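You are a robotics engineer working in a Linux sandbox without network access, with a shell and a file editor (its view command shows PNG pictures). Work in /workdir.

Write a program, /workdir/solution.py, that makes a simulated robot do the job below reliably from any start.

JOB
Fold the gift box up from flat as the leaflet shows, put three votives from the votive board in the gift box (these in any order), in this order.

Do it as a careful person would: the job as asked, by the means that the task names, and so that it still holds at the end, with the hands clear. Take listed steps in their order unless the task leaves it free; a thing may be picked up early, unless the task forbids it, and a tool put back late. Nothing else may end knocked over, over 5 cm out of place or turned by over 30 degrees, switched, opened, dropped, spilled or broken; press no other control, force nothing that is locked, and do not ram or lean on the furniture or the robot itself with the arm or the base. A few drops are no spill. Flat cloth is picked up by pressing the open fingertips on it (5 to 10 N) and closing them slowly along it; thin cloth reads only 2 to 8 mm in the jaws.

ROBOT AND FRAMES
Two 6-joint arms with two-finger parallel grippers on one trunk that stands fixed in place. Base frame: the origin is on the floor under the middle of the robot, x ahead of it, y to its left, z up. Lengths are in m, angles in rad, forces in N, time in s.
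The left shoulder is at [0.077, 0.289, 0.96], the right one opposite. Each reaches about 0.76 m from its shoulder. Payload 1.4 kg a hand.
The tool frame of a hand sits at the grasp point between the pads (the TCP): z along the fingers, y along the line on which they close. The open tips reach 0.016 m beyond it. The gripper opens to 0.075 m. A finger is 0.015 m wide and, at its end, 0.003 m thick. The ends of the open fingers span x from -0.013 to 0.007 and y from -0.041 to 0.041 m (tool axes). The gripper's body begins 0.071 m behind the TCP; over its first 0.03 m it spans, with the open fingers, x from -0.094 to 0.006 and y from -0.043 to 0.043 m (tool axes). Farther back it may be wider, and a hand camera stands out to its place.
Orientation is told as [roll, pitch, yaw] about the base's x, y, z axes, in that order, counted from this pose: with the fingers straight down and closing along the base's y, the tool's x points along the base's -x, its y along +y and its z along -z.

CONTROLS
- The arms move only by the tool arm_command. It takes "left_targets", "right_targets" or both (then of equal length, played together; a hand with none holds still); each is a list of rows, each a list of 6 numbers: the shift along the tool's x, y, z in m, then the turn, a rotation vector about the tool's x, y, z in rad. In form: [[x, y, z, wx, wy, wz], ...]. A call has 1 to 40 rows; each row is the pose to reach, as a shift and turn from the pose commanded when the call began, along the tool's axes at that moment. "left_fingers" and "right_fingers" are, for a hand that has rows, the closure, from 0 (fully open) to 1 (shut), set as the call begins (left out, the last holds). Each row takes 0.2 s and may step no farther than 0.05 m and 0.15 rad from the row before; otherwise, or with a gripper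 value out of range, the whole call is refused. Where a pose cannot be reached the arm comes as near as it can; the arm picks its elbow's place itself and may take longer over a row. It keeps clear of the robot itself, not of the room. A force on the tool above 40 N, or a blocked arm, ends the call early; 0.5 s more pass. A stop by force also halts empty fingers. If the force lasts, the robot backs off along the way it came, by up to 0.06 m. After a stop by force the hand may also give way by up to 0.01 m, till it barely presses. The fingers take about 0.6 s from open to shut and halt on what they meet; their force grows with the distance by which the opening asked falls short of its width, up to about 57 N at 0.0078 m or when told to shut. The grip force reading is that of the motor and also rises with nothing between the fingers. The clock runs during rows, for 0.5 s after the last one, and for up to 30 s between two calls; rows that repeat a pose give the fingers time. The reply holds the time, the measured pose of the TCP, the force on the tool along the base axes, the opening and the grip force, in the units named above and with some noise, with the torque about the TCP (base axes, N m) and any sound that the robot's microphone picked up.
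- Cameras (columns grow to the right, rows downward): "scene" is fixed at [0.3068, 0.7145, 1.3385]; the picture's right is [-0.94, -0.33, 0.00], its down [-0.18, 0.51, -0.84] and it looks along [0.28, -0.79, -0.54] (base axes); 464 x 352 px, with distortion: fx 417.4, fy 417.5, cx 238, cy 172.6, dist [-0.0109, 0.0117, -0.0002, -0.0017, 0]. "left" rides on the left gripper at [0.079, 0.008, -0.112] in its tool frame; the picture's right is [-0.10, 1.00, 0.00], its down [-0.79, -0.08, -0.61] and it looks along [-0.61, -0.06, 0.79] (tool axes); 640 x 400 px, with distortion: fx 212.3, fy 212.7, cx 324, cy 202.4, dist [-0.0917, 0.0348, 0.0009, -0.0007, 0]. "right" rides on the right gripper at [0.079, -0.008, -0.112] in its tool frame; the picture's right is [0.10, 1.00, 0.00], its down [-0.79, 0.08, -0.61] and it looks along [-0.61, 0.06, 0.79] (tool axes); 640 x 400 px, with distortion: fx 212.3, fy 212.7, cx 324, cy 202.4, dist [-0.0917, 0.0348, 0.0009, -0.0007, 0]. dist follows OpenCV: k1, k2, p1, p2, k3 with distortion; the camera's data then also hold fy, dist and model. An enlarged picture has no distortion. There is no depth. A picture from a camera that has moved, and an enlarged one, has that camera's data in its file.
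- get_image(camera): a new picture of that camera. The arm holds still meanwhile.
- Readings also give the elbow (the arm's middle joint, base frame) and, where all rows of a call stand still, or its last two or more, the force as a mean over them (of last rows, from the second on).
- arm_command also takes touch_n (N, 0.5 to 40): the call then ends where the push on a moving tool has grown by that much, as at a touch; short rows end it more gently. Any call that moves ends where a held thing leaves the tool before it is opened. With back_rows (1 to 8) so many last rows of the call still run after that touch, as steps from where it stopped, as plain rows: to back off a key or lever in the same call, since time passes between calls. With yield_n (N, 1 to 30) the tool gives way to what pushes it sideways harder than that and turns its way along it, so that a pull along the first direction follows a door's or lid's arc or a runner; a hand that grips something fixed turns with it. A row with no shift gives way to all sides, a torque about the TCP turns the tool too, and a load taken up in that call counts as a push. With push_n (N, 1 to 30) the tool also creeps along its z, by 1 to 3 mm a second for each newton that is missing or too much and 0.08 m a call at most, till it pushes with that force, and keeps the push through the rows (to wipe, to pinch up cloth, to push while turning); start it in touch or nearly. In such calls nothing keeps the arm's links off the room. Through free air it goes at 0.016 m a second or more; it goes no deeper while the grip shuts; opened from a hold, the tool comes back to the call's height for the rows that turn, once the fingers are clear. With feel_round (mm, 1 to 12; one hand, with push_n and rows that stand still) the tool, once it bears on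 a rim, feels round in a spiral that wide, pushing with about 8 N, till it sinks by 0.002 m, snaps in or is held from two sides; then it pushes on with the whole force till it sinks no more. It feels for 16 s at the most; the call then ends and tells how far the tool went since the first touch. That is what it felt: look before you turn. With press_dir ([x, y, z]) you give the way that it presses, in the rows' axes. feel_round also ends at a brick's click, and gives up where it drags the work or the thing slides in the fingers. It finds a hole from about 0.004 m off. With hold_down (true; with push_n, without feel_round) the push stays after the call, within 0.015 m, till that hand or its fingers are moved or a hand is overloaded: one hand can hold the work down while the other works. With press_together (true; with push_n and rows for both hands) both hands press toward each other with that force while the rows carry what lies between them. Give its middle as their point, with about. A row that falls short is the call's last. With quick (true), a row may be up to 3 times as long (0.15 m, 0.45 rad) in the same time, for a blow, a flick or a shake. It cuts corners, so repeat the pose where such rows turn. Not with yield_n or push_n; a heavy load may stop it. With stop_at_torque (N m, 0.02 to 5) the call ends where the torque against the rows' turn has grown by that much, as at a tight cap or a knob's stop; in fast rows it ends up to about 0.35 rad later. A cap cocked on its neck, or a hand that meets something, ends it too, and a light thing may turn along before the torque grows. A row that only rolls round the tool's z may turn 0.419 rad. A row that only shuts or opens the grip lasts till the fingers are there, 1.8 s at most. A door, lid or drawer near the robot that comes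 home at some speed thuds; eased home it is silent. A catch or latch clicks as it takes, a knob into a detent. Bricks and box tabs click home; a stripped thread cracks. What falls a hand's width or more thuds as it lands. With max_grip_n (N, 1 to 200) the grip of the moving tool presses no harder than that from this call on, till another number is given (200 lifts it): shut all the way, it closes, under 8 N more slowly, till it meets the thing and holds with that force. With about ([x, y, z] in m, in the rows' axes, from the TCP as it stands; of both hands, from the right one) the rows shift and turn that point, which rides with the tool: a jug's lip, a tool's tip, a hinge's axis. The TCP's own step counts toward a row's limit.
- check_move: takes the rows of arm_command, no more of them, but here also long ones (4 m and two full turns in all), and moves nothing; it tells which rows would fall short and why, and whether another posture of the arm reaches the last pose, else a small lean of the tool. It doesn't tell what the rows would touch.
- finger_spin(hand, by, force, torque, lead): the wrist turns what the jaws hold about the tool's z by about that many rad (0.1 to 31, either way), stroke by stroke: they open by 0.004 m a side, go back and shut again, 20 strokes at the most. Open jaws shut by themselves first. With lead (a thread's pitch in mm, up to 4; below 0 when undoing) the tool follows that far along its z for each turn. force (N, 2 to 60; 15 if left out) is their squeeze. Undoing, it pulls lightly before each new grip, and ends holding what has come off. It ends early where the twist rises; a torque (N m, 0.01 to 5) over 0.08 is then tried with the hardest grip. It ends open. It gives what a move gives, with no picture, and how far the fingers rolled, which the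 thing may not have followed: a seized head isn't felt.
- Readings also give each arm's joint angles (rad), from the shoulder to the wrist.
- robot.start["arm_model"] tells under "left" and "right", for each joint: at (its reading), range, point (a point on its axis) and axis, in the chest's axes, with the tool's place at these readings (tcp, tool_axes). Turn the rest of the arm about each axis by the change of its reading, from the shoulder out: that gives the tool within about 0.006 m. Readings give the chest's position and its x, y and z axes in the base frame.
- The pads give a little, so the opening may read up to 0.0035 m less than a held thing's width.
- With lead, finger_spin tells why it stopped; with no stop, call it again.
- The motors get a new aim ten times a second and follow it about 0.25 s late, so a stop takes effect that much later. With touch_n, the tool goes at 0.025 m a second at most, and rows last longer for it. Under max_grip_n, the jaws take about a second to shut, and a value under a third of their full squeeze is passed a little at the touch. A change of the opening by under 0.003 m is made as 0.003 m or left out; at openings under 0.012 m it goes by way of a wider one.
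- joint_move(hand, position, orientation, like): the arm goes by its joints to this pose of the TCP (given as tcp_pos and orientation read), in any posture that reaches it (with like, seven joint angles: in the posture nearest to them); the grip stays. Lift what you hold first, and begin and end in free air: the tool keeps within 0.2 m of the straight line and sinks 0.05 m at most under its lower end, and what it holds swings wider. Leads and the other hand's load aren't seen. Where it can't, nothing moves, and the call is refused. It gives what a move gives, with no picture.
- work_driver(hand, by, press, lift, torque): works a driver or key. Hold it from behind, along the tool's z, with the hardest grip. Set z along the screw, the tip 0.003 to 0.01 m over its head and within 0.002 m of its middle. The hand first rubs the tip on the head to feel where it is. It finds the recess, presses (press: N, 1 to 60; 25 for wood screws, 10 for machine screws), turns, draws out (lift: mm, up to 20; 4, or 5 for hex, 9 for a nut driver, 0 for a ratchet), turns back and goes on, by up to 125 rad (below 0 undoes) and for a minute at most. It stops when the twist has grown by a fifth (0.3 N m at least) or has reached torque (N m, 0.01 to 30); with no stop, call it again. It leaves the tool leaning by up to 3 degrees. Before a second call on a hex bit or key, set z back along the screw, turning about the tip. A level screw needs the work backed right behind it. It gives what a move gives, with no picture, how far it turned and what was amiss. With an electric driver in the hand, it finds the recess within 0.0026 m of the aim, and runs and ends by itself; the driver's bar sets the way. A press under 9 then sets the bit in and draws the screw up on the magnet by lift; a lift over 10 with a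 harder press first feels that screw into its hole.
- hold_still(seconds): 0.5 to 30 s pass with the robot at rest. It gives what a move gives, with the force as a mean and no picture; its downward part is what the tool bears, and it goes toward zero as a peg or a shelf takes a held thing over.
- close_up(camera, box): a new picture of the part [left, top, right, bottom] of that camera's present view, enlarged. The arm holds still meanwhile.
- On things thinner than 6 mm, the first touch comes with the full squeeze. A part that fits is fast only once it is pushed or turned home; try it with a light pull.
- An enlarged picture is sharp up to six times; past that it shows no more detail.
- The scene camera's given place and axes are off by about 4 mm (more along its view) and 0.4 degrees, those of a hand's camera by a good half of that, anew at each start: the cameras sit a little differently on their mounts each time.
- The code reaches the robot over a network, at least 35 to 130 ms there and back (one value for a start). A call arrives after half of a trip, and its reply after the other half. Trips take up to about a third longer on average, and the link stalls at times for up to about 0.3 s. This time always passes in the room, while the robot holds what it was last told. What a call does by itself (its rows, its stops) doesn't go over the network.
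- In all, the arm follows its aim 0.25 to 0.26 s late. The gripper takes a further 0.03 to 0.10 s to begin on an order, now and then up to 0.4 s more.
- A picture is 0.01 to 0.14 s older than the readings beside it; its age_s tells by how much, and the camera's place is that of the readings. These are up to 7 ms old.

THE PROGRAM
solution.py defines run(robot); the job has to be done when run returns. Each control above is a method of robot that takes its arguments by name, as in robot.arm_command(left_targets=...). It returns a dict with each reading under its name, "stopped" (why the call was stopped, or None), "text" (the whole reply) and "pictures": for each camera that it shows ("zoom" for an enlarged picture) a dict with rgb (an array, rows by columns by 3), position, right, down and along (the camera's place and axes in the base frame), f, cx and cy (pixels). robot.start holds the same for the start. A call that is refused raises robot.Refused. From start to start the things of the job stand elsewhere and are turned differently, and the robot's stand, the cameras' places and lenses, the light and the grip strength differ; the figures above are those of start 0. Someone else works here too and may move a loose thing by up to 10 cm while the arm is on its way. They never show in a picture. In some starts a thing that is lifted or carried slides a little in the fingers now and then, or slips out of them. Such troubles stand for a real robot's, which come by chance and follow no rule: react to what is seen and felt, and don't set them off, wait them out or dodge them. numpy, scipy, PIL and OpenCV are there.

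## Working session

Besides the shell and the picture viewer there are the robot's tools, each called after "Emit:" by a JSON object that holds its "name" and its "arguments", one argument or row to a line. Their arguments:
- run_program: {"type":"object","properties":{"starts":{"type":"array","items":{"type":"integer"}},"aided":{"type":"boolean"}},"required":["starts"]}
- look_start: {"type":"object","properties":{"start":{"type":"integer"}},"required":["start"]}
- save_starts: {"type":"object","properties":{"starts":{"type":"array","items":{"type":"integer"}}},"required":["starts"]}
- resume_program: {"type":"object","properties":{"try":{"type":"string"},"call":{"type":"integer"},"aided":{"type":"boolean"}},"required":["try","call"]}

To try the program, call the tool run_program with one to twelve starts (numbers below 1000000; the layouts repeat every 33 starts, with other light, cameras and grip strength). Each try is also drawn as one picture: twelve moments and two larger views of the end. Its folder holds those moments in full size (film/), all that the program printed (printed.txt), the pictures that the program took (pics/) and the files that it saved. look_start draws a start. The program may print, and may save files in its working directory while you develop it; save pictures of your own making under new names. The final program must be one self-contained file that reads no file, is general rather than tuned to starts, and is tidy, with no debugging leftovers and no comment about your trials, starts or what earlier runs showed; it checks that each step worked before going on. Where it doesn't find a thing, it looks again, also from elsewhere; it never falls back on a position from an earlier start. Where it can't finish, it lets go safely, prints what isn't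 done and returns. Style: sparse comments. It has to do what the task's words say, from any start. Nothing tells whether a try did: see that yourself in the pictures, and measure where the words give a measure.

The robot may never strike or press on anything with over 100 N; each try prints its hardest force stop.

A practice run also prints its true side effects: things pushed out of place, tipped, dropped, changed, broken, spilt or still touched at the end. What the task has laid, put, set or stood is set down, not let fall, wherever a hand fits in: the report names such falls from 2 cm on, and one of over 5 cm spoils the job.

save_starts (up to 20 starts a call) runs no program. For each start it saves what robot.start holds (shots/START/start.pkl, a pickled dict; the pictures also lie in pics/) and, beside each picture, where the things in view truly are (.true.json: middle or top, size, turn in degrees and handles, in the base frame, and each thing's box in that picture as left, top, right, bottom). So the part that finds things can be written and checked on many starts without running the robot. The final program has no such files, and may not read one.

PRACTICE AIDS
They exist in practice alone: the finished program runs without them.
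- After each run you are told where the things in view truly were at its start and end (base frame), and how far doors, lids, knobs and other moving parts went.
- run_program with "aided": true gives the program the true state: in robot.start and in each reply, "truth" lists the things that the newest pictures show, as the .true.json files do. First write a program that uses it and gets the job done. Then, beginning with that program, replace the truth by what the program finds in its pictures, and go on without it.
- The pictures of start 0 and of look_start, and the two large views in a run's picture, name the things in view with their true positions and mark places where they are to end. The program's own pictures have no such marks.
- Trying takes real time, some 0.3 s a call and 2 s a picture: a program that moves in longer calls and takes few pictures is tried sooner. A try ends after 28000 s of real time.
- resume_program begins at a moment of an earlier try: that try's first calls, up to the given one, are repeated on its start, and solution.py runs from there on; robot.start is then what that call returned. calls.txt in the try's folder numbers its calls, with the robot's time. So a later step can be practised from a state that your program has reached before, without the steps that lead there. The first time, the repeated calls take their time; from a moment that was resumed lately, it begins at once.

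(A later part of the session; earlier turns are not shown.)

```bash
cd /workdir && cp old/final_112.py solution.py && cat src/base.py src/box.py
```

```text
import re

import numpy as np
import cv2
from scipy.spatial.transform import Rotation as Rot

UP = np.array([0.0, 0.0, 1.0])
DOWN = np.diag([-1.0, 1.0, -1.0])
SIDES = ("left", "right")


def unit(v):
    v = np.asarray(v, float)
    return v / np.linalg.norm(v)


def pose(R=np.eye(3), p=(0, 0, 0)):
    T = np.eye(4)
    T[:3, :3] = R
    T[:3, 3] = p
    return T


def inv(T):
    return pose(T[:3, :3].T, -T[:3, :3].T @ T[:3, 3])


def rot(v):
    return cv2.Rodrigues(np.asarray(v, float).reshape(3, 1))[0]


def rotvec(R):
    return Rot.from_matrix(R).as_rotvec()


def apply(T, pts):
    return np.asarray(pts, float) @ T[:3, :3].T + T[:3, 3]


def rpy(r, p, y):
    return Rot.from_euler("xyz", [r, p, y]).as_matrix() @ DOWN


def between(A, B, s):
    R = A[:3, :3] @ rot(s * rotvec(A[:3, :3].T @ B[:3, :3]))
    return pose(R, A[:3, 3] + s * (B[:3, 3] - A[:3, 3]))


class Cam:
    def __init__(self, pic):
        self.rgb = np.ascontiguousarray(pic["rgb"])
        R = np.array([pic["right"], pic["down"], pic["along"]], float).T
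        u, _, vt = np.linalg.svd(R)
        self.T = pose(u @ vt, pic["position"])
        self.f = np.array([pic["f"], pic.get("fy", pic["f"])])
        self.c = np.array([pic["cx"], pic["cy"]])
        self.dist = np.array(pic.get("dist", np.zeros(5)), float)
        self.h, self.w = self.rgb.shape[:2]

    def pixels(self, q):
        z = np.maximum(q[..., 2], 1e-4)
        x, y = q[..., 0] / z, q[..., 1] / z
        k1, k2, p1, p2, k3 = self.dist
        r2 = np.minimum(x * x + y * y, 6.0)
        g = 1 + r2 * (k1 + r2 * (k2 + r2 * k3))
        xd = x * g + 2 * p1 * x * y + p2 * (r2 + 2 * x * x)
        yd = y * g + p1 * (r2 + 2 * y * y) + 2 * p2 * x * y
        return np.stack([xd, yd], -1) * self.f + self.c

    def project(self, pts, T=None):
        return self.pixels(apply(inv(self.T if T is None else T), pts))

    def rays(self, px):
        K = np.array([[self.f[0], 0, self.c[0]], [0, self.f[1], self.c[1]], [0, 0, 1]])
        px = np.asarray(px, float).reshape(-1, 1, 2)
        stop = (cv2.TERM_CRITERIA_COUNT, 30, 0)
        n = cv2.undistortPointsIter(px, K, self.dist, None, None, stop).reshape(-1, 2)
        return np.c_[n, np.ones(len(n))]

    def on_level(self, px, z, T=None):
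        T = self.T if T is None else T
        d = self.rays(px) @ T[:3, :3].T
        return T[:3, 3] + d * ((z - T[2, 3]) / d[:, 2])[:, None]


class Chain:
    """Forward and inverse kinematics of one arm from the given joint model."""

    def __init__(self, model, chest):
        keep = [i for i, a in enumerate(model["axis"]) if np.linalg.norm(a) > 0.5]
        self.keep = keep
        self.at = np.array(model["at"])[keep]
        self.range = np.array(model["range"])[keep]
        self.axis = np.array([unit(model["axis"][i]) for i in keep])
        self.point = np.array(model["point"])[keep] + chest
        u, _, vt = np.linalg.svd(np.array(model["tool_axes"]).T)
        self.tool = pose(u @ vt, np.array(model["tcp"]) + chest)

    def forward(self, q):
        T = np.eye(4)
        axes, points = [], []
        for a, p, d in zip(self.axis, self.point, q - self.at):
            axes.append(T[:3, :3] @ a)
            points.append(apply(T, p))
            R = rot(a * d)
            T = T @ pose(R, p - R @ p)
        return T @ self.tool, np.array(axes), np.array(points)

    def solve(self, goal, q, margins, weight=0.05):
        """Nearest joints to q for the pose, and the miss; at a limit the turn gives way first."""
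        low, high = self.range[:, 0] + margins[0], self.range[:, 1] - margins[1]
        q = np.clip(q, low, high)
        for _ in range(40):
            T, axes, points = self.forward(q)
            e = np.r_[goal[:3, 3] - T[:3, 3], weight * rotvec(goal[:3, :3] @ T[:3, :3].T)]
            J = np.c_[np.cross(axes, T[:3, 3] - points), weight * axes].T
            for _ in range(2):
                dq = np.linalg.solve(J.T @ J + (1e-6 + 0.02 * e @ e + 0.002 * np.linalg.norm(e)) * np.eye(6), J.T @ e)
                J = J * ~((q <= low) & (dq < 0) | (q >= high) & (dq > 0))
            if np.linalg.norm(e) < 2e-5 or np.abs(dq).max() < 1e-4:
                break
            q = np.clip(q + dq / max(1, np.abs(dq).max() / 0.4), low, high)
        return q, np.linalg.norm(e)


HALF = 0.0014
VOTIVE_RADIUS, VOTIVE_HEIGHT, BOARD_HEIGHT = 0.023, 0.046, 0.006


def blank():
    """The panels as {name: (parent, hinge point, hinge axis, outline)}, drawn flat in the box frame."""
    def strip(u0, v0, u1, v1):
        return [(u0, -v0), (u1, -v1), (u1, v1), (u0, v0)]

    parts = {"base": (None, (0, 0), (1, 0), strip(-103.1, 56.5, 103.1, 56.5))}
    ear = np.array([(99.8, 59.5), (151.7, 59.5), (151.7, 92), (128, 106.2), (99.8, 107.4)])
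    for s in (-1, 1):
        parts["wall", s] = ("base", (0, s * 56.5), (s, 0), np.add(strip(-99.8, 26.45, 99.8, 26.45), (0, s * 82.95)))
        for e in (-1, 1):
            parts["ear", s, e] = (("wall", s), (e * 99.8, 0), (0, -e), ear * (e, s))
    for e in (-1, 1):
        parts["outer", e] = ("base", (e * 103.1, 0), (0, -e), strip(e * 103.1, 57.9, e * 156.2, 57.9))
        parts["top", e] = (("outer", e), (e * 156.2, 0), (0, -e), strip(e * 156.2, 54.2, e * 163.1, 54.2))
        parts["inner", e] = (("top", e), (e * 163.1, 0), (0, -e), strip(e * 163.1, 54.2, e * 212.8, 51))
    return {k: (parent, np.r_[np.divide(at, 1000), HALF], np.r_[axis, 0.0],
                np.c_[np.divide(outline, 1000), np.full(len(outline), HALF)])
            for k, (parent, at, axis, outline) in parts.items()}


PANELS = blank()
NAMES = list(PANELS)
CREASE = {k: 3 + i for i, k in enumerate(NAMES) if i}
PLACE = [0, 1, 3]
OFFSET = {"left": slice(16, 22), "right": slice(28, 34)}
MOUNT = {"left": slice(22, 28), "right": slice(34, 40)}
PLAY = slice(40, 46)
APEXES = np.array([(0.005, -0.0395, 0.016), (0.005, 0.0395, 0.016)])


def rim_points(step=0.005):
    """Points along all panel edges: panel index, place, direction, outward normal."""
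    rows = []
    for i, (name, (_, _, _, outline)) in enumerate(PANELS.items()):
        for a, b in zip(outline, np.roll(outline, -1, 0)):
            length, d = np.linalg.norm(b - a), unit(b - a)
            n = np.cross(d, (0, 0, 1))
            n *= np.sign(n @ (a - outline.mean(0)))
            for s in np.linspace(0.004, length - 0.004, int(length / step) - 1) if length > 0.012 else []:
                p = a + d * s
                if abs(p[0]) < 0.21 or not 0.017 < abs(p[1]) < 0.043:
                    rows.append(np.r_[i, p, d, n])
    rows = np.array(rows)
    return rows[:, 0].astype(int), rows[:, 1:4], rows[:, 4:7], rows[:, 7:]


RIM = rim_points()
PRISMS = [np.vstack([o + (0, 0, HALF), o - (0, 0, HALF)]) for _, _, _, o in PANELS.values()]
CARRIES = np.eye(len(NAMES), dtype=bool)
for _i, _name in enumerate(NAMES[1:], 1):
    CARRIES[:, _i] |= CARRIES[:, NAMES.index(PANELS[_name][0])]


def box_frame(x):
    return pose(rot((0, 0, x[3])), x[:3])


def panel_frames(x):
    frames = {"base": box_frame(x)}
    for name in NAMES[1:]:
        parent, at, axis, _ = PANELS[name]
        R = rot(axis * x[CREASE[name]])
        frames[name] = frames[parent] @ pose(R, at - R @ at)
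    return np.array(list(frames.values()))


def sample(img, px):
    px = px.astype(np.float32)
    return cv2.remap(img, px[..., 0], px[..., 1], cv2.INTER_LINEAR, borderMode=cv2.BORDER_REPLICATE)


def fit_votive(planes, axis, level):
    """The middle of a votive with that axis that best touches the planes, and its misfit."""
    c = np.abs(planes[:, :3] @ axis)
    A, b = planes[:, :3], planes[:, 3] - VOTIVE_RADIUS * np.sqrt(1 - c * c) - VOTIVE_HEIGHT / 2 * c
    middle = np.linalg.lstsq(np.vstack([A, UP]), np.r_[b, level], rcond=None)[0]
    return middle, np.std(A @ middle - b)


class View:
    """A hand camera's picture, with the joints at which it was taken."""
    SIZE, FOCAL, MIDDLE = (500, 760), 210.0, np.array([380.0, 250.0])

    def __init__(self, cam, arm):
        self.cam, self.arm, self.q = cam, arm, arm.q.copy()
        a = cv2.GaussianBlur(cam.rgb.astype(np.float32), (0, 0), 0.7)
        self.light = a.mean(2)
        self.tint = 0.6 * a[..., 1] + 0.4 * a[..., 2] - a[..., 0]
        self.teal = (self.tint > 0.3 * a[..., 1] + 4) & (a[..., 1] > 0.75 * a[..., 2])
        self.violet = (a[..., 0] + a[..., 2]) / 2 - a[..., 1]
        self.purple = (np.minimum(a[..., 0], a[..., 2]) - a[..., 1]) / (a[..., 1] + 15)
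        # The votives' labels would pass for the table.
        wax = cv2.dilate((self.purple > 0.12).astype(np.uint8), np.ones((7, 7)))
        for contour in cv2.findContours(wax, cv2.RETR_EXTERNAL, cv2.CHAIN_APPROX_SIMPLE)[0]:
            cv2.fillConvexPoly(self.light, cv2.convexHull(contour), 0)
        bright = self.light > 0.42 * np.percentile(self.light, 85)
        vote = np.where(self.teal, 1.0, -1.0 * bright).astype(np.float32)
        grid = (np.dstack(np.mgrid[:self.SIZE[0], :self.SIZE[1]][::-1]) - self.MIDDLE) / self.FOCAL
        px = cam.pixels(np.dstack([grid, np.ones(self.SIZE)])).astype(np.float32)
        self.vote = cv2.remap(vote, px[..., 0], px[..., 1], cv2.INTER_LINEAR)

    def place(self, x):
        side = self.arm.side
        T, axes, points = self.arm.chain.forward(self.q + x[OFFSET[side]] + x[PLAY])
        m = x[MOUNT[side]]
        return T @ self.arm.camera @ pose(rot(m[3:]), m[:3]), axes, points

    def fingertips(self):
        """Pixels of the open fingers' tips."""
        green, found = self.cam.rgb[..., 1].astype(np.float32), []
        grid = np.dstack(np.mgrid[-10:16:0.25, -12:12:0.25][::-1])
        for px in self.cam.pixels(apply(inv(self.arm.camera), APEXES)):
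            patch = sample(green, px + grid)
            dark = patch < (np.percentile(patch[-12:], 15) + np.percentile(patch[:12], 30)) / 2
            labels = cv2.connectedComponents(dark.astype(np.uint8))[1]
            finger = labels == np.bincount(labels[-1], dark[-1]).argmax()
            top = finger.any(1).argmax()
            found.append(px + (grid[top:top + 4][finger[top:top + 4]][:, 0].mean(), grid[top, 0, 1]))
        return np.array(found)

    def plain(self, q):
        return np.clip(q[..., :2] / np.maximum(q[..., 2:], 0.005) * self.FOCAL + self.MIDDLE, -2e4, 2e4)

    def draw(self, frames):
        mask = np.zeros(self.SIZE, np.uint8)
        for T, prism in zip(frames, PRISMS):
            hull = cv2.convexHull(np.round(self.plain(apply(T, prism)) * 8).astype(np.int32))
            cv2.fillConvexPoly(mask, hull, 1, shift=3)
        return mask

    def overlap(self, x, to_camera):
        mask = self.draw(to_camera @ panel_frames(x))
        return cv2.mean(self.vote, mask)[0] * cv2.countNonZero(mask)

    def stray(self, x):
        """The share of the model's silhouette that shows something bright other than card."""
        votes = self.vote[self.draw(inv(self.place(x)[0]) @ panel_frames(x)) > 0]
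        return (votes < -0.5).sum() / max((np.abs(votes) > 0.5).sum(), 1)

    def votives(self, x, level):
        """Middles of the purple discs near that level; their size tells their true height."""
        C, cam = self.place(x)[0], self.cam

        def seen(image, xy):
            q = apply(inv(C), np.dstack([xy, np.full(xy.shape[:2], level)]))
            px = cam.pixels(q)
            inside = (np.abs(q[..., :2]) < 1.9 * q[..., 2:]).all(2) & (px > 0).all(2) & (px < (cam.w - 1, cam.h - 1)).all(2)
            return sample(image, px) * inside

        grid = np.dstack(np.mgrid[0.15:0.9:0.002, -0.55:0.6:0.002])
        disc = cv2.getStructuringElement(cv2.MORPH_ELLIPSE, (21, 21)).astype(np.float32)
        left = grid[cv2.filter2D((seen(self.purple, grid) > 0.12).astype(np.float32), -1, disc / disc.sum()) > 0.9]
        found = []
        while len(left):
            p, radius = left[np.linalg.norm(left - C[:2, 3], axis=1).argmax()], VOTIVE_RADIUS
            away = unit(p - C[:2, 3])
            angles = np.arctan2(away[1], away[0]) + np.linspace(-1.6, 1.6, 41)
            rays, across = np.c_[np.cos(angles), np.sin(angles)], np.arange(-0.006, 0.006, 0.0002)
            guesses = p + np.mgrid[-0.026:0.008:0.0015, -0.012:0.013:0.0015].reshape(2, -1).T @ rays[[20, 0]]
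            inner, outer = (seen(self.violet, guesses[:, None] + rays * (radius + d)) for d in (-0.002, 0.002))
            p = guesses[np.clip(inner - outer, 0, 0.4 * inner.clip(0)).sum(1).argmax()]
            doubt = 0.3 * (np.linalg.norm(np.r_[p, level] - C[:3, 3]) / 0.16) ** 4
            for scale, prior in ((0.003, 9), (0.002, doubt), (0.001, doubt), (0.001, doubt)):
                profile = seen(self.violet, p + rays[:, None] * (radius + across)[:, None])
                inner, outer = profile[:, 5:15].mean(1), profile[:, -10:].mean(1)
                miss = across[(profile < (inner + outer.clip(-25))[:, None] / 2).argmax(1)] - 0.0003
                weight = np.clip(1 - outer / inner.clip(1), 0, 1) / (1 + (miss / scale) ** 2)
                A = np.vstack([np.c_[rays, np.ones(len(rays))] * weight[:, None], (0, 0, prior)])
                step = np.linalg.lstsq(A, np.r_[miss * weight, prior * (VOTIVE_RADIUS - radius)], rcond=None)[0]
                p, radius = p + step[:2], radius + step[2]
            flank = np.linalg.norm(p - C[:2, 3]) * VOTIVE_HEIGHT / (C[2, 3] - level + VOTIVE_HEIGHT)
            behind = np.clip((p - left) @ away, 0, max(flank - 0.025, 0))
            near = np.linalg.norm(left - p + behind[:, None] * away, axis=1)
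            left = left[near > max(0.036, near.min())]
            if weight.mean() > 0.28:
                found.append(C[:3, 3] + (np.r_[p, level] - C[:3, 3]) * np.clip(VOTIVE_RADIUS / radius, 0.88, 1.12))
        return found

    def patches(self, x):
        """For each patch of purple: where a votive would be to show there, and planes that touch it all round."""
        C, level, found = self.place(x)[0], x[2] + VOTIVE_RADIUS + BOARD_HEIGHT / 2, []
        for contour in cv2.findContours((self.purple > 0.18).astype(np.uint8), cv2.RETR_EXTERNAL, cv2.CHAIN_APPROX_NONE)[0]:
            rays = self.cam.rays(contour[:, 0]) @ C[:3, :3].T
            middle = unit((rays / np.linalg.norm(rays, axis=1)[:, None]).mean(0))
            if cv2.contourArea(contour) > 200 and middle[2] < -0.3:
                ways = np.array([rot(middle * a) @ unit(np.cross(middle, C[:3, 0])) for a in np.radians(np.arange(0, 360, 10))])
                normals = ways - (rays @ ways.T / (rays @ middle)[:, None]).max(0)[:, None] * middle
                normals /= np.linalg.norm(normals, axis=1)[:, None]
                found.append((C[:3, 3] + middle * (level - C[2, 3]) / middle[2], np.c_[normals, normals @ C[:3, 3]]))
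        return found

    def edges(self, x, reach):
        """Where the box's outline shows within reach pixels of the model's: panel, flat point, normal, pixel."""
        frames = inv(self.place(x)[0]) @ panel_frames(x)
        panel, p, d, n = RIM
        R, cam = frames[panel, :3, :3], self.cam
        q = np.einsum("nij,nj->ni", R, p) + frames[panel, :3, 3]
        across = np.cross(q, np.einsum("nij,nj->ni", R, d))
        across *= np.sign(np.einsum("ni,nij,nj->n", across, R, n))[:, None] / np.linalg.norm(across, axis=1)[:, None]
        face = np.sign((across * R[:, :, 2]).sum(1))[:, None] * HALF
        p, q = p + face * (0, 0, 1), q + face * R[:, :, 2]
        beyond = np.round(self.plain(q + across * q[:, 2:] * 2.5 / self.FOCAL)).astype(int)
        beyond = np.clip(beyond, 0, np.array(self.SIZE[::-1]) - 1)
        px = cam.pixels(q)
        keep = (self.draw(frames)[beyond[:, 1], beyond[:, 0]] == 0) & (q[:, 2] > 0.04)
        keep &= (np.abs(q[:, :2]) < 1.9 * q[:, 2:]).all(1) & (px > 4).all(1) & (px < (cam.w - 5, cam.h - 5)).all(1)
        if not keep.any():
            return panel[keep], p[keep], px[keep], px[keep]
        along = cam.pixels(q + np.einsum("nij,nj->ni", R, d) * 5e-4) - px
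        normal = along[:, ::-1] * (1, -1) / (np.linalg.norm(along, axis=1)[:, None] + 1e-9)
        normal *= np.sign((normal * (cam.pixels(q + across * 5e-4) - px)).sum(1))[:, None]
        panel, p, px, normal = panel[keep], p[keep], px[keep], normal[keep]
        s = np.arange(-reach - 4, reach + 4.01, 0.5)
        line = px[:, None] + s[None, :, None] * normal[:, None]
        tint, light = sample(self.tint, line), sample(self.light, line)
        drop = tint[:, :-4] - tint[:, 4:]
        i, k = np.arange(len(px)), drop[:, 6:-6].argmax(1) + 6
        a, b, c = drop[i, k - 1], drop[i, k], drop[i, k + 1]
        hit = px + normal * (s[k + 2] + 0.5 * np.clip(0.5 * (a - c) / np.minimum(a - 2 * b + c, -1e-6), -1, 1))[:, None]
        inside, outside = tint[i, k - 6], tint[i, k + 10]
        ok = (b > 8) & (inside > 12) & (outside < 0.15 * inside) & (light[i, k + 10] > 1.1 * light[i, k - 6] + 8)
        ok &= (hit > 4).all(1) & (hit < (cam.w - 5, cam.h - 5)).all(1)
        return panel[ok], p[ok], normal[ok], hit[ok]

    def misfit(self, x, panel, p, normal, hit):
        """Pixel distances of the matched edge points and their derivatives by the state."""
        C, axes, points = self.place(x)
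        frames = panel_frames(x)
        w = np.einsum("nij,nj->ni", frames[panel, :3, :3], p) + frames[panel, :3, 3]
        q = apply(inv(C), w)
        px = self.cam.pixels(q)
        slope = np.stack([((self.cam.pixels(q + e) - px) * normal).sum(1) for e in np.eye(3) * 1e-5], 1) / 1e-5
        g = slope @ C[:3, :3].T
        turn = lambda axis, at: (np.cross(axis, w - at) * g).sum(1)
        J = np.zeros((len(w), len(x)))
        J[:, :3], J[:, 3] = g, turn((0, 0, 1), x[:3])
        for i, name in enumerate(NAMES[1:], 1):
            _, at, axis, _ = PANELS[name]
            J[:, CREASE[name]] = turn(frames[i, :3, :3] @ axis, apply(frames[i], at)) * CARRIES[i, panel]
        side = self.arm.side
        J[:, OFFSET[side]] = J[:, PLAY] = -np.stack([turn(a, at) for a, at in zip(axes, points)], 1)
        J[:, MOUNT[side]] = -np.c_[slope, np.cross(q, slope)]
        return ((px - hit) * normal).sum(1), J


class Belief:
    """Gaussian estimate of the box's place and creases and of both arms' joint offsets and camera mounts."""

    def __init__(self):
        arm = np.r_[np.full(6, 0.03), 0.002, 0.002, 0.003, np.full(3, 0.005)]
        self.x = np.zeros(46)
        self.cov = np.diag(np.r_[0.1, 0.1, 0.01, 1.0, np.full(12, 0.003), arm, arm, np.full(6, 0.003)] ** 2)

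    @property
    def frame(self):
        return box_frame(self.x)

    def angle(self, *name):
        return np.degrees(self.x[CREASE[name]])

    def forget(self, index, sigma):
        index = np.arange(len(self.x))[index]
        self.cov[index, :] = self.cov[:, index] = 0
        self.cov[index, index] = np.square(sigma)

    def expect(self, name, degrees, spread):
        self.x[CREASE[name]] = np.radians(degrees)
        self.forget([CREASE[name]], np.radians(spread))

    def swap_ends(self):
        """Names the panels as they lie after half a turn."""
        order = np.arange(len(self.x))
        for name, i in CREASE.items():
            order[i] = CREASE[name[:1] + tuple(-k for k in name[1:])]
        self.x, self.cov = self.x[order], self.cov[np.ix_(order, order)]
        self.x[3] += np.pi

    def sight_fingers(self, views):
        """Ties a camera's mount to its hand by where the fingertips show."""
        view = views[0]
        seen, index = np.median([v.fingertips() for v in views], 0).ravel(), MOUNT[view.arm.side]

        def expected(m):
            return view.cam.pixels(apply(inv(view.arm.camera @ pose(rot(m[3:]), m[:3])), APEXES)).ravel()

        miss, J = seen - expected(self.x[index]), np.zeros((4, len(self.x)))
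        J[:, index] = np.array([expected(self.x[index] + d) - expected(self.x[index]) for d in np.eye(6) * 1e-5]).T / 1e-5
        if np.abs(miss).max() < 11:
            gain = self.cov @ J.T @ np.linalg.inv(J @ self.cov @ J.T + 0.2 * np.eye(4))
            self.x, self.cov = self.x + gain @ miss, self.cov - gain @ J @ self.cov

    def climb(self, view, x, index, steps, rounds=4):
        """Pattern search for the state whose silhouette covers the most teal."""
        to_camera = inv(view.place(x)[0])
        best, steps = view.overlap(x, to_camera), np.array(steps, float)
        for _ in range(rounds):
            for _ in range(12):
                before = best
                for i, step in zip(index, steps):
                    for sign in (1, -1):
                        y = x.copy()
                        y[i] += sign * step
                        score = view.overlap(y, to_camera)
                        if score > best + 2:
                            x, best = y, score
                            break
                if best == before:
                    break
            steps /= 2
        return x, best

    def refine(self, view, x, reaches):
        """Edge fit from x. Returns the state, its covariance and the number of edge points that agree."""
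        info = np.linalg.inv(self.cov)
        H, r = info, np.zeros(0)
        for reach in reaches:
            match = view.edges(x, reach)
            if len(match[0]) < 12:
                return x, self.cov, 0
            scale = max(0.6, reach / 6)
            for _ in range(3):
                r, J = view.misfit(x, *match)
                weight = 1 / (1 + (r / scale) ** 2) / (2 * scale) ** 2
                H = info + J.T @ (J * weight[:, None])
                x = x - np.linalg.solve(H, info @ (x - self.x) + J.T @ (weight * r))
        return x, np.linalg.inv(H), int((np.abs(r) < 1).sum())

    def fit(self, view):
        """The best edge fit from several guesses at what is in doubt."""
        sigma = np.sqrt(np.diag(self.cov))
        loose = [i for i in PLACE + list(CREASE.values()) if sigma[i] > (0.008 if i < 2 else 0.1)]
        doubts = [i for i in PLACE[:2] if sigma[i] > 0.04] + [i for i in [max(CREASE.values(), key=sigma.item)] if sigma[i] > 0.15]
        starts = [self.x] + [self.x + k * sigma[i] * np.eye(len(sigma))[i] for i in doubts for k in (-1.3, 1.3)]
        reaches = (24, 14, 8, 4, 3) if sigma[OFFSET[view.arm.side]].min() > 0.015 else (10, 6, 4, 3)
        starts = [self.climb(view, x, loose, sigma[loose].clip(0, 0.2))[0] for x in starts]
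        return max((self.refine(view, x, reaches) for x in starts), key=lambda f: f[2])
```

```bash
cd /workdir && cat src/arm.py src/dev.py src/main.py src/e1.py
```

```text
class Trouble(Exception):
    pass


FRICTION = np.radians([0.27, 0.9, 0.68, 0.7, 0.8, 0.65])
STIFFNESS = np.array([80.0, 80.0, 80.0, 10.0, 10.0, 10.0])
MOST_SHIFT, MOST_TURN = 0.132, 0.45
TIP = np.array([0.0, 0.0, 0.016])
WIDE = 75.0
# With its elbow straighter than this, an arm sways.
BEND = 0.85


class Arm:
    """One arm. Poses are those of the fingertips' middle, corrected for the joints' offsets."""

    def __init__(self, side, start):
        self.side = side
        self.chain = Chain(start["arm_model"][side], np.array(start["chest position"]))
        self.offset = np.zeros(6)
        self.note(start)
        self.rest()
        self.way = np.zeros(6)
        self.camera = inv(self.read) @ Cam(start["pictures"][side]).T

    def note(self, r):
        s = self.side
        self.read = pose(rpy(*r[s + "_orientation"]), r[s + "_tcp_pos"])
        self.q = self.chain.solve(self.read, np.array(r[s + "_joint angles"])[self.chain.keep], (-0.1, -0.1))[0]
        self.force = np.array(r[s + "_wrist_force"])
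        self.opening = r[s + "_opening"] * 1000

    def rest(self):
        self.sent, self.aim, self.goal = self.read.copy(), self.q.copy(), self.q.copy()
        self.seated = False

    def tip_at(self, q):
        return self.chain.forward(q + self.offset)[0] @ pose(p=TIP)

    @property
    def tip(self):
        return self.tip_at(self.q)

    def joints_for(self, T, q=None):
        """Joints for a fingertip pose, sought from q or from an easy posture; None where it is out of reach."""
        if q is None:
            d = T[:3, 3] - self.chain.point[0]
            q = np.array([-np.arctan2(d[1], d[0]), 0.6, 1.6, 1.0, np.pi / 2, 0])
        q, miss = self.chain.solve(T @ pose(p=-TIP), q + self.offset, np.maximum([self.offset, -self.offset], 0) + 0.05)
        return q - self.offset if miss < 0.001 else None

    def ease(self, *poses):
        """The least bend of the elbow over the poses; 0 if one is out of reach."""
        q, least = None, np.pi
        for T in poses:
            q = self.joints_for(T, q)
            if q is None:
                return 0.0
            least = min(least, q[2])
        return least

    def eased(self, T, bend=BEND):
        """T, leaned away from the shoulder just enough to be reached with a bent elbow."""
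        axis = np.cross(unit((T[:3, 3] - self.chain.point[0]) * (1, 1, 0)), UP)
        leaned = [pose(rot(axis * a) @ T[:3, :3], T[:3, 3]) for a in np.radians(np.arange(0, 45, 3))]
        return next((T for T in leaned if self.ease(T) > bend), leaned[-1])

    def give(self, q, force):
        """How far the joints yield to the force, and which share of that the arm takes without stopping."""
        T, axes, points = self.chain.forward(q + self.offset)
        at = TIP + (force[3:] if len(force) > 3 else 0)
        give = np.cross(axes, apply(T, at) - points) @ force[:3] / STIFFNESS
        lead = give + FRICTION * self.way
        shift, turn = np.linalg.norm(lead @ np.cross(axes, T[:3, 3] - points)), np.linalg.norm(lead @ axes)
        return give, min(MOST_SHIFT / (shift + 1e-6), MOST_TURN / (turn + 1e-6))

    def strength(self, T, force):
        q = self.joints_for(T)
        return 0.0 if q is None or q[2] < 0.5 else self.give(q, force)[1]

    def lead(self, q, force):
        """How far the aim has to lie beyond q to overcome friction and exert the force."""
        give, share = self.give(q, force)
        return give * min(share, 1) + FRICTION * self.way

    def follow(self, track, force):
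        aims, mark = [], self.goal
        for q in track:
            moved = np.abs(q - mark) > 0.002
            self.way, mark = np.where(moved, np.sign(q - mark), self.way), np.where(moved, q, mark)
            aims.append(np.clip(q + self.lead(q, force), *(self.chain.range + (0.01, -0.01)).T))
        self.goal = track[-1]
        return aims

    def plan(self, path, force, step, turn):
        """Joint aims for rows through the poses of path; force is what the tip is to exert."""
        A, track = self.tip_at(self.goal), [self.goal]
        for B in path:
            n = int(np.ceil(max(np.linalg.norm(B[:3, 3] - A[:3, 3]) / step,
                                np.linalg.norm(rotvec(A[:3, :3].T @ B[:3, :3])) / turn, 1e-6)))
            for i in range(n):
                T = between(A, B, (i + 1) / n)
                q = self.joints_for(T, track[-1])
                track.append(self.joints_for(self.eased(T, 0.2), track[-1]) if q is None else q)
                if track[-1] is None:
                    raise Trouble(f"a place is out of the {self.side} arm's reach")
            A = B
        return self.follow(track[1:], force)

    def flight(self, T):
        """Joint aims for a low arc through free air."""
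        T = T if self.ease(T) > 0.3 else self.eased(T, 0.45)
        end = self.joints_for(T)
        if end is None:
            raise Trouble(f"a place is out of the {self.side} arm's reach")
        start, track = self.tip_at(self.goal)[:3, 3], []
        way = T[:3, 3] - start
        rise = min(0.2 * np.linalg.norm(way[:2]), 0.04)
        for s in np.linspace(0, 1, int(np.abs((end - self.goal) * (3, 3, 3, 1, 1, 1)).max() / 0.14) + 2)[1:]:
            q = self.goal + s * (end - self.goal)
            straight = self.joints_for(pose(self.tip_at(q)[:3, :3], start + s * way + UP * rise * np.sin(np.pi * s)), q)
            track.append(q if straight is None else straight)
        return self.follow(track, np.zeros(3))


class Rig:
    def __init__(self, robot):
        self.robot = robot
        self.arms = {s: Arm(s, robot.start) for s in SIDES}
        self.box = Belief()
        self.clicks = 0
        self.note(robot.start)

    def note(self, r):
        if "left_tcp_pos" in r:
            self.last = r
            for a in self.arms.values():
                a.note(r)
        self.clicks += sum(line.count("click") for line in r.get("text", "").splitlines() if line.startswith("heard"))
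        if 'truth' in r: self.truth = r['truth']  #DEV
        return r

    def send(self, aims, hold=0, fingers={}, **options):
        n = max(len(a) for a in aims.values())
        rows = {}
        for s, a in aims.items():
            arm = self.arms[s]
            rows[s] = [arm.sent] + [arm.chain.forward(q)[0] for q in a + a[-1:] * (n - len(a))]
            arm.aim = a[-1]
            dev_bend(s, a, arm)  #DEV
        fine = {s: [] for s in aims}
        for i in range(n):
            d = [inv(rows[s][i]) @ rows[s][i + 1] for s in aims]
            k = int(max(max(np.linalg.norm(T[:3, 3]) / 0.048, np.linalg.norm(rotvec(T[:3, :3])) / 0.147) for T in d)) + 1
            for s in aims:
                fine[s] += [between(rows[s][i], rows[s][i + 1], (j + 1) / k) for j in range(k)]
        for s in aims:
            fine[s] += fine[s][-1:] * hold
        for k in range(0, len(fine[s]), 40):
            args = dict(options, **{s + "_fingers": float(np.clip(1 - v / WIDE, 0, 1)) for s, v in fingers.items()})
            for s in aims:
                rel = [inv(self.arms[s].sent) @ T for T in fine[s][k:k + 40]]
                args[s + "_targets"] = [np.r_[T[:3, 3], rotvec(T[:3, :3])].tolist() for T in rel]
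            r = self.note(self.robot.arm_command(**args))
            for s in aims:
                self.arms[s].sent = fine[s][k:k + 40][-1]
            for line in r['text'].split('\n'):  #DEV
                if not line.startswith(('left_','right_','time','chest','stops so')) and 'joints allow' not in line: print('  TEXT',line[:300])  #DEV
            for metres, radians in re.findall(r"short by ([\d.]+) m and ([\d.]+) rad", r["text"]):
                for s in aims:
                    self.arms[s].seated = False
                if float(metres) > 0.015 or float(radians) > 0.12:
                    raise Trouble("an arm fell short of its aim")
            if r["stopped"]:
                for arm in self.arms.values():
                    arm.rest()
                break
        return r

    def go(self, paths, force={}, step=0.04, turn=0.12, hold=0, **kw):
        aims = {s: self.arms[s].plan(p if isinstance(p, list) else [p], np.array(force.get(s, (0, 0, 0)), float), step, turn)
                for s, p in paths.items()}
        return self.send(aims, hold, **kw)

    def seat(self, side):
        """In free air: tells the robot the pose that the rows count from, which a stop leaves uncertain."""
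        arm, r = self.arms[side], self.last
        arm.rest()
        self.note(self.robot.joint_move(hand=side, position=r[side + "_tcp_pos"], orientation=r[side + "_orientation"],
                                        like=r[side + "_joint angles"]))
        arm.seated = True

    def fly(self, side, T, **options):
        if not self.arms[side].seated:
            self.seat(side)
        return self.send({side: self.arms[side].flight(T)}, 1, **options)

    def settle(self, side, tol=0.0015, tries=4):
        a = self.arms[side]
        want = a.tip_at(a.goal)
        for _ in range(tries):
            if np.linalg.norm(a.tip[:3, 3] - want[:3, 3]) < tol:
                return True
            e = a.goal - a.q
            move = np.abs(e) > np.radians([0.1, 0.12, 0.12, 0.25, 0.25, 0.5])
            same = np.sign(e) == a.way
            aim = np.where(move, np.where(same, a.aim + 0.8 * e, a.q + 0.8 * e + 0.9 * FRICTION * np.sign(e)), a.aim)
            a.way = np.where(move, np.sign(e), a.way)
            self.send({side: [aim]}, 1)
        return False

    def grip(self, side, newtons, below):
        """Shuts the jaws where they are and waits until they stop."""
        arm = self.arms[side]
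        for _ in range(4):
            before = arm.opening
            self.send({side: [arm.aim]}, 4, {side: 0}, max_grip_n=newtons)
            if arm.opening < below or arm.opening > before - 0.5:
                break
        return arm.opening

    def release(self, side, opening, rise):
        """Eases off, opens the jaws and lifts the hand."""
        arm = self.arms[side]
        self.go({side: arm.tip})
        self.send({side: [arm.aim]}, 2, {side: opening}, max_grip_n=200)
        self.go({side: arm.eased(pose(p=UP * rise) @ arm.tip_at(arm.goal), 0.4)}, step=0.02)

    def view(self, side):
        """A picture taken once the arm has come to rest."""
        arm = self.arms[side]
        self.send({side: [arm.aim]}, 5)
        return View(Cam(self.note(self.robot.get_image(camera=side))["pictures"][side]), arm)

    def look(self, side, view=None):
        """Updates the belief from a picture; tells whether the box was recognised in it."""
        view, box = view or self.view(side), self.box
        box.x[PLAY] = 0
        box.forget(PLAY, 0.003)
        before = box.cov.copy()
        for most_stray in (0.07, 0.11):
            x, cov, count = box.fit(view); dev_look(self, view, x, count)  #DEV
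            if count >= 30 and view.stray(x) < (most_stray if count >= 100 else 0.07):
                break
            box.forget(PLACE, (0.06, 0.06, 0.3))
        else:
            box.cov = before
            return False
        box.x, box.cov = x, cov
        for s, arm in self.arms.items():
            arm.offset = x[OFFSET[s]] + x[PLAY] * (s == side)
        return True

np.set_printoptions(suppress=True,linewidth=200)
import builtins,os,pickle,glob
_log=open('log.txt','w');open('/workdir/NOTES.md').read()
def print(*a): builtins.print(*a,file=_log,flush=True)
def tbox(g):
    b=[t for t in g.truth if t['name']=='gift box'][0]
    y=b['yaw'] if b['yaw']<0 else b['yaw']-180
    return pose(rot([0,0,np.radians(y)]),[b['centre'][0],b['centre'][1],0.74])
HIDE=set();PREC=[0]
def angles(g):
    if not hasattr(g,'truth'): return ''
    d={''.join(w[0] for w in t['name'].split()[2:]):t['now'] for t in g.truth if 'now' in t}
    b=[t for t in g.truth if t['name']=='gift box']
    return ' '.join(f'{k}={v:.{PREC[0]}f}' for k,v in sorted(d.items()) if abs(v)>0.9 and k not in HIDE)+(f" box {b[0]['centre'][0]:.3f} {b[0]['centre'][1]:.3f} {b[0]['yaw']:.0f}"+(f" t{b[0]['tilt']}" if b[0]['tilt'] else '') if b else '')
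def tang(g,name):
    t=[t['now'] for t in g.truth if t['name']=='gift box '+name]
    return t[0] if t else np.nan
def short(k): return k[0][0]+''.join('-+'[i>0] for i in k[1:])
def overlay(view,x,k=1):
    im=cv2.resize(view.cam.rgb[:,:,::-1],None,fx=k,fy=k,interpolation=cv2.INTER_CUBIC)
    fr=inv(view.place(x)[0])@panel_frames(x)
    for T,(_,_,_,o) in zip(fr,PANELS.values()):
        P=np.vstack([np.linspace(a,b,8) for a,b in zip(o,np.roll(o,-1,0))]);q=apply(T,P)
        if q[:,2].min()>.02: cv2.polylines(im,[np.round(((view.cam.pixels(q)+.5)*k-.5)*8).astype(np.int32)],True,(0,255,255),1,cv2.LINE_AA,3)
    for h in view.edges(x,3)[3]: cv2.circle(im,tuple(int(v) for v in np.round((h+.5)*k-.5)),1,(0,0,255),-1)
    return im
QUIET=[False];MUTE=set()
def dev_look(g,view,x,count):
    n=g.robot.n;cv2.imwrite(f'fit_{n:04d}'+'x'*(count<0)+'.jpg',overlay(view,x))
    sg=np.sqrt(np.diag(g.box.cov))
    if not QUIET[0]: print(f'  look#{n}',view.arm.side[0],count,f's{view.stray(x):.2f} {x[0]:.3f} {x[1]:.3f} {x[2]:.3f} {np.degrees(x[3]):.1f}',' '.join(f'{short(k)}={np.degrees(x[i]):.0f}'+(f'~{np.degrees(sg[i]):.0f}' if sg[i]>.035 else '') for k,i in CREASE.items() if abs(x[i])>.02),'| T',angles(g))
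def zoom(g,p,half=60):
    cam=g.scene
    x,y=cam.project(np.array(p))
    half=half*cam.f[0]/417/np.linalg.norm(cam.T[:3,3]-p)*0.9
    w,h=half,half*0.76
    x=np.clip(x,w,cam.w-w-1);y=np.clip(y,h,cam.h-h-1)
    g.note(g.robot.close_up(camera='scene',box=[int(x-w),int(y-h),int(x+w),int(y+h)]))
def tips(g,s,w=100):
    g.note(g.robot.close_up(camera=s,box=[320-w,int(185-w*.62),320+w,int(185+w*.62)]))
def rep(g,t,s='left'):
    a=g.arms[s];B=g.box.frame;T=inv(B)@a.tip;f=lambda k:' '.join(f'{v:.0f}' if i<1 and 0 else f'{v:.1f}' for i,v in enumerate(apply(T,(0,k*a.opening/2000,0))*1e3))
    print(f'   {t}: +[{f(1)}] -[{f(-1)}] al {np.degrees(np.arcsin(T[2,1])):.1f} w {a.opening:.1f} N {g.last[s+"_grip_force"]:.0f} F',(B[:3,:3].T@a.force).round().astype(int),angles(g))
class Counted:
    def __init__(s,robot,n=0): s._r=robot;s.n=n;s.start=robot.start;s.Refused=robot.Refused
    def __getattr__(s,k):
        f=getattr(s._r,k)
        def call(*a,**kw):
            s.n+=1;return f(*a,**kw)
        return call
KEEP=('offset','aim','sent','goal','way','seated')
def save(g,name,quiet=False):
    extra={k:v for k,v in g.__dict__.items() if not callable(v) and k not in('robot','arms','box','last','scene','truth','left','right')}
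    pickle.dump(dict(start=g.robot.start,n=g.robot.n,arms={s:{k:getattr(a,k) for k in KEEP} for s,a in g.arms.items()},extra=extra,box=g.box.__dict__),open(f'ck_{name}.pkl','wb'))
    if not quiet: print('CHECK',name,'call',g.robot.n)
def begin(robot,run=None,name=None,cls=None):
    robot=Counted(robot);cls=cls or globals().get('Job',Rig)
    if run is None:
        g=cls(robot);g.scene=Cam(robot.start['pictures']['scene']);return g
    d=pickle.load(open(glob.glob(f'/workdir/runs/{run}*/ck_{name}.pkl')[0],'rb'))
    now=robot.start;robot.start=d['start'];robot.n=d['n']
    g=cls(robot);g.note(now);g.scene=Cam(robot.start['pictures']['scene']);g.box.__dict__.update(d['box']);g.__dict__.update(d['extra'])
    for s,a in g.arms.items(): a.__dict__.update(d['arms'][s])
    return g
def tname(k):
    lr=lambda e:'left' if e<0 else 'right';fb=lambda s:'front' if s<0 else 'back'
    if k[0]=='wall': return fb(k[1])+' wall'
    if k[0]=='ear': return f'{lr(k[2])} {fb(k[1])} ear'
    return lr(k[1])+{'outer':' outer wall','top':' wall top','inner':' inner wall'}[k[0]]
FLIP=[False]
def sync(g,spread=2):
    g.note(g.robot.get_image(camera='scene'))
    for k in CREASE:
        t=tang(g,tname((k[0],)+tuple(-i for i in k[1:]) if FLIP[0] else k))
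        if t==t: g.box.expect(k,t,spread)

def dev_votives(g,found):
    T=np.array([t['centre'] for t in getattr(g,'truth',[]) if t['name']=='votive']).reshape(-1,3)+(0,0,.023)
    print('  votives',' '.join(str((p[:2]*1e3).round().astype(int))+(str(((p-T[np.linalg.norm(T-p,axis=1).argmin()])*1e3).round().astype(int)) if len(T) else '') for p in found))
COUNT={}
def state(g,name):
    COUNT[name]=COUNT.get(name,0)+1;name=f'{name}_{COUNT[name]}'
    save(g,name,True);print(f'> {name} #{g.robot.n} clicks {g.clicks}',angles(g))
RETRIES=[1]
LASTB=['']
def dev_bend(s,a,arm):
    import inspect
    m=min(q[2] for q in a)
    if m<0.76:
        f=[f.function for f in inspect.stack(0)[2:7] if f.function not in('send','go','fly','settle','push','view','look','grip','release')][:1]
        if str(f)+s!=LASTB[0]: print(f'  BEND {s[0]} {f[0]} {np.degrees(m):.0f} z {arm.tip_at(a[-1])[2,3]:.2f}')
        LASTB[0]=str(f)+s
    else: LASTB[0]=''
def dev_truth(g,p):
    v=[t for t in getattr(g,'truth',[]) if t['name']=='votive']
    if not v: return ''
    t=min(v,key=lambda t:np.linalg.norm(np.array(t['centre'])[:2]-p[:2]))
    return f"| T {(np.array(t['centre'])*1e3).round()} tilt {t['tilt']} yaw {t['yaw']}"
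def dev_hand(g,T):
    h=-T[:3,0]*(1,1,0);sw=(bearing(h)-bearing(T[:3,3]-g.arms[R].chain.point[0])+180)%360-180
    return f"[r {g.reach(T[:2,3]):.2f} swing {sw:.0f} lean {np.degrees(np.arcsin(T[:3,2]@unit(h))):.0f}]"
def dev_wick(g,zoom,face,violet,end):
    im=zoom.rgb[:,:,::-1].copy();px=zoom.project(face)[[0,0,-1,-1],[0,-1,-1,0]]
    cv2.polylines(im,[px.round().astype(np.int32)],True,(0,255,255),1);r=violet.min()/np.median(violet)
    cv2.putText(im,f'{r:.2f}',(10,60),0,2,(0,255,0),3);cv2.imwrite(f'wick_{g.robot.n:04d}.jpg',im)
    print('  wick',round(float(r),2),round(float(np.median(violet)),2),'end',end.round(2))
def dev_topple(g,rng):
    a=g.arms[R]
    loose=g.loose_votives();p=loose[rng.integers(len(loose))];others=[q for q in loose if q is not p]
    for lean in (42,50):
        bend,take=g.way_round(p,BOARD_HEIGHT+.018,lean,68,others,g.box.frame)
        if take is not None: break
    if take is None or not g.pick(p,take): return print('no topple')
    g.go({R:a.eased(g.OVER@g.taken_at)},step=.016)
    for _ in range(300):
        spot=g.board[rng.integers(3)]+rng.uniform(-.09,.09,2)
        if min([np.linalg.norm(spot-q) for q in others]+[1])<.07 or spot[0]<g.near_x+.06: continue
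        l=g.local(spot,g.box.frame)
        if abs(l[0])<.25 and abs(l[1])<.14 and not g.closed or abs(l[0])<.14 and abs(l[1])<.1: continue
        T=hand(WORLD,np.r_[spot*1e3,g.box.x[2]*1e3+rng.uniform(45,70)],rng.uniform(-180,180),rng.choice([lean-65,min(lean+60,95)]))
        if a.ease(T,g.LIFT@T)>.6 and g.room(T,75,others,g.box.frame)>.01: break
    else:
        print('no spot');g.set_down(g.taken_at);return False
    g.fly(R,a.eased(g.OVER@T,.5));g.go({R:T},step=.02);g.taken_at=None;g.release(R,75,.08)
    print('TOPPLED at',spot.round(3),'top',((T@inv(take))[:3,:3]@UP).round(2));return True
def run(robot):
    try: work(begin(robot))
    except Exception:
        import traceback;print(traceback.format_exc()[-900:])
def run(robot):
    r=robot.start
    print({k:r[k] for k in r if k.startswith('right_')})
    r=robot.get_image(camera='right');print([(t['centre'],t['tilt']) for t in r['truth'] if t['name']=='votive'])
    robot.close_up(camera='right',box=[200,100,440,250])
```

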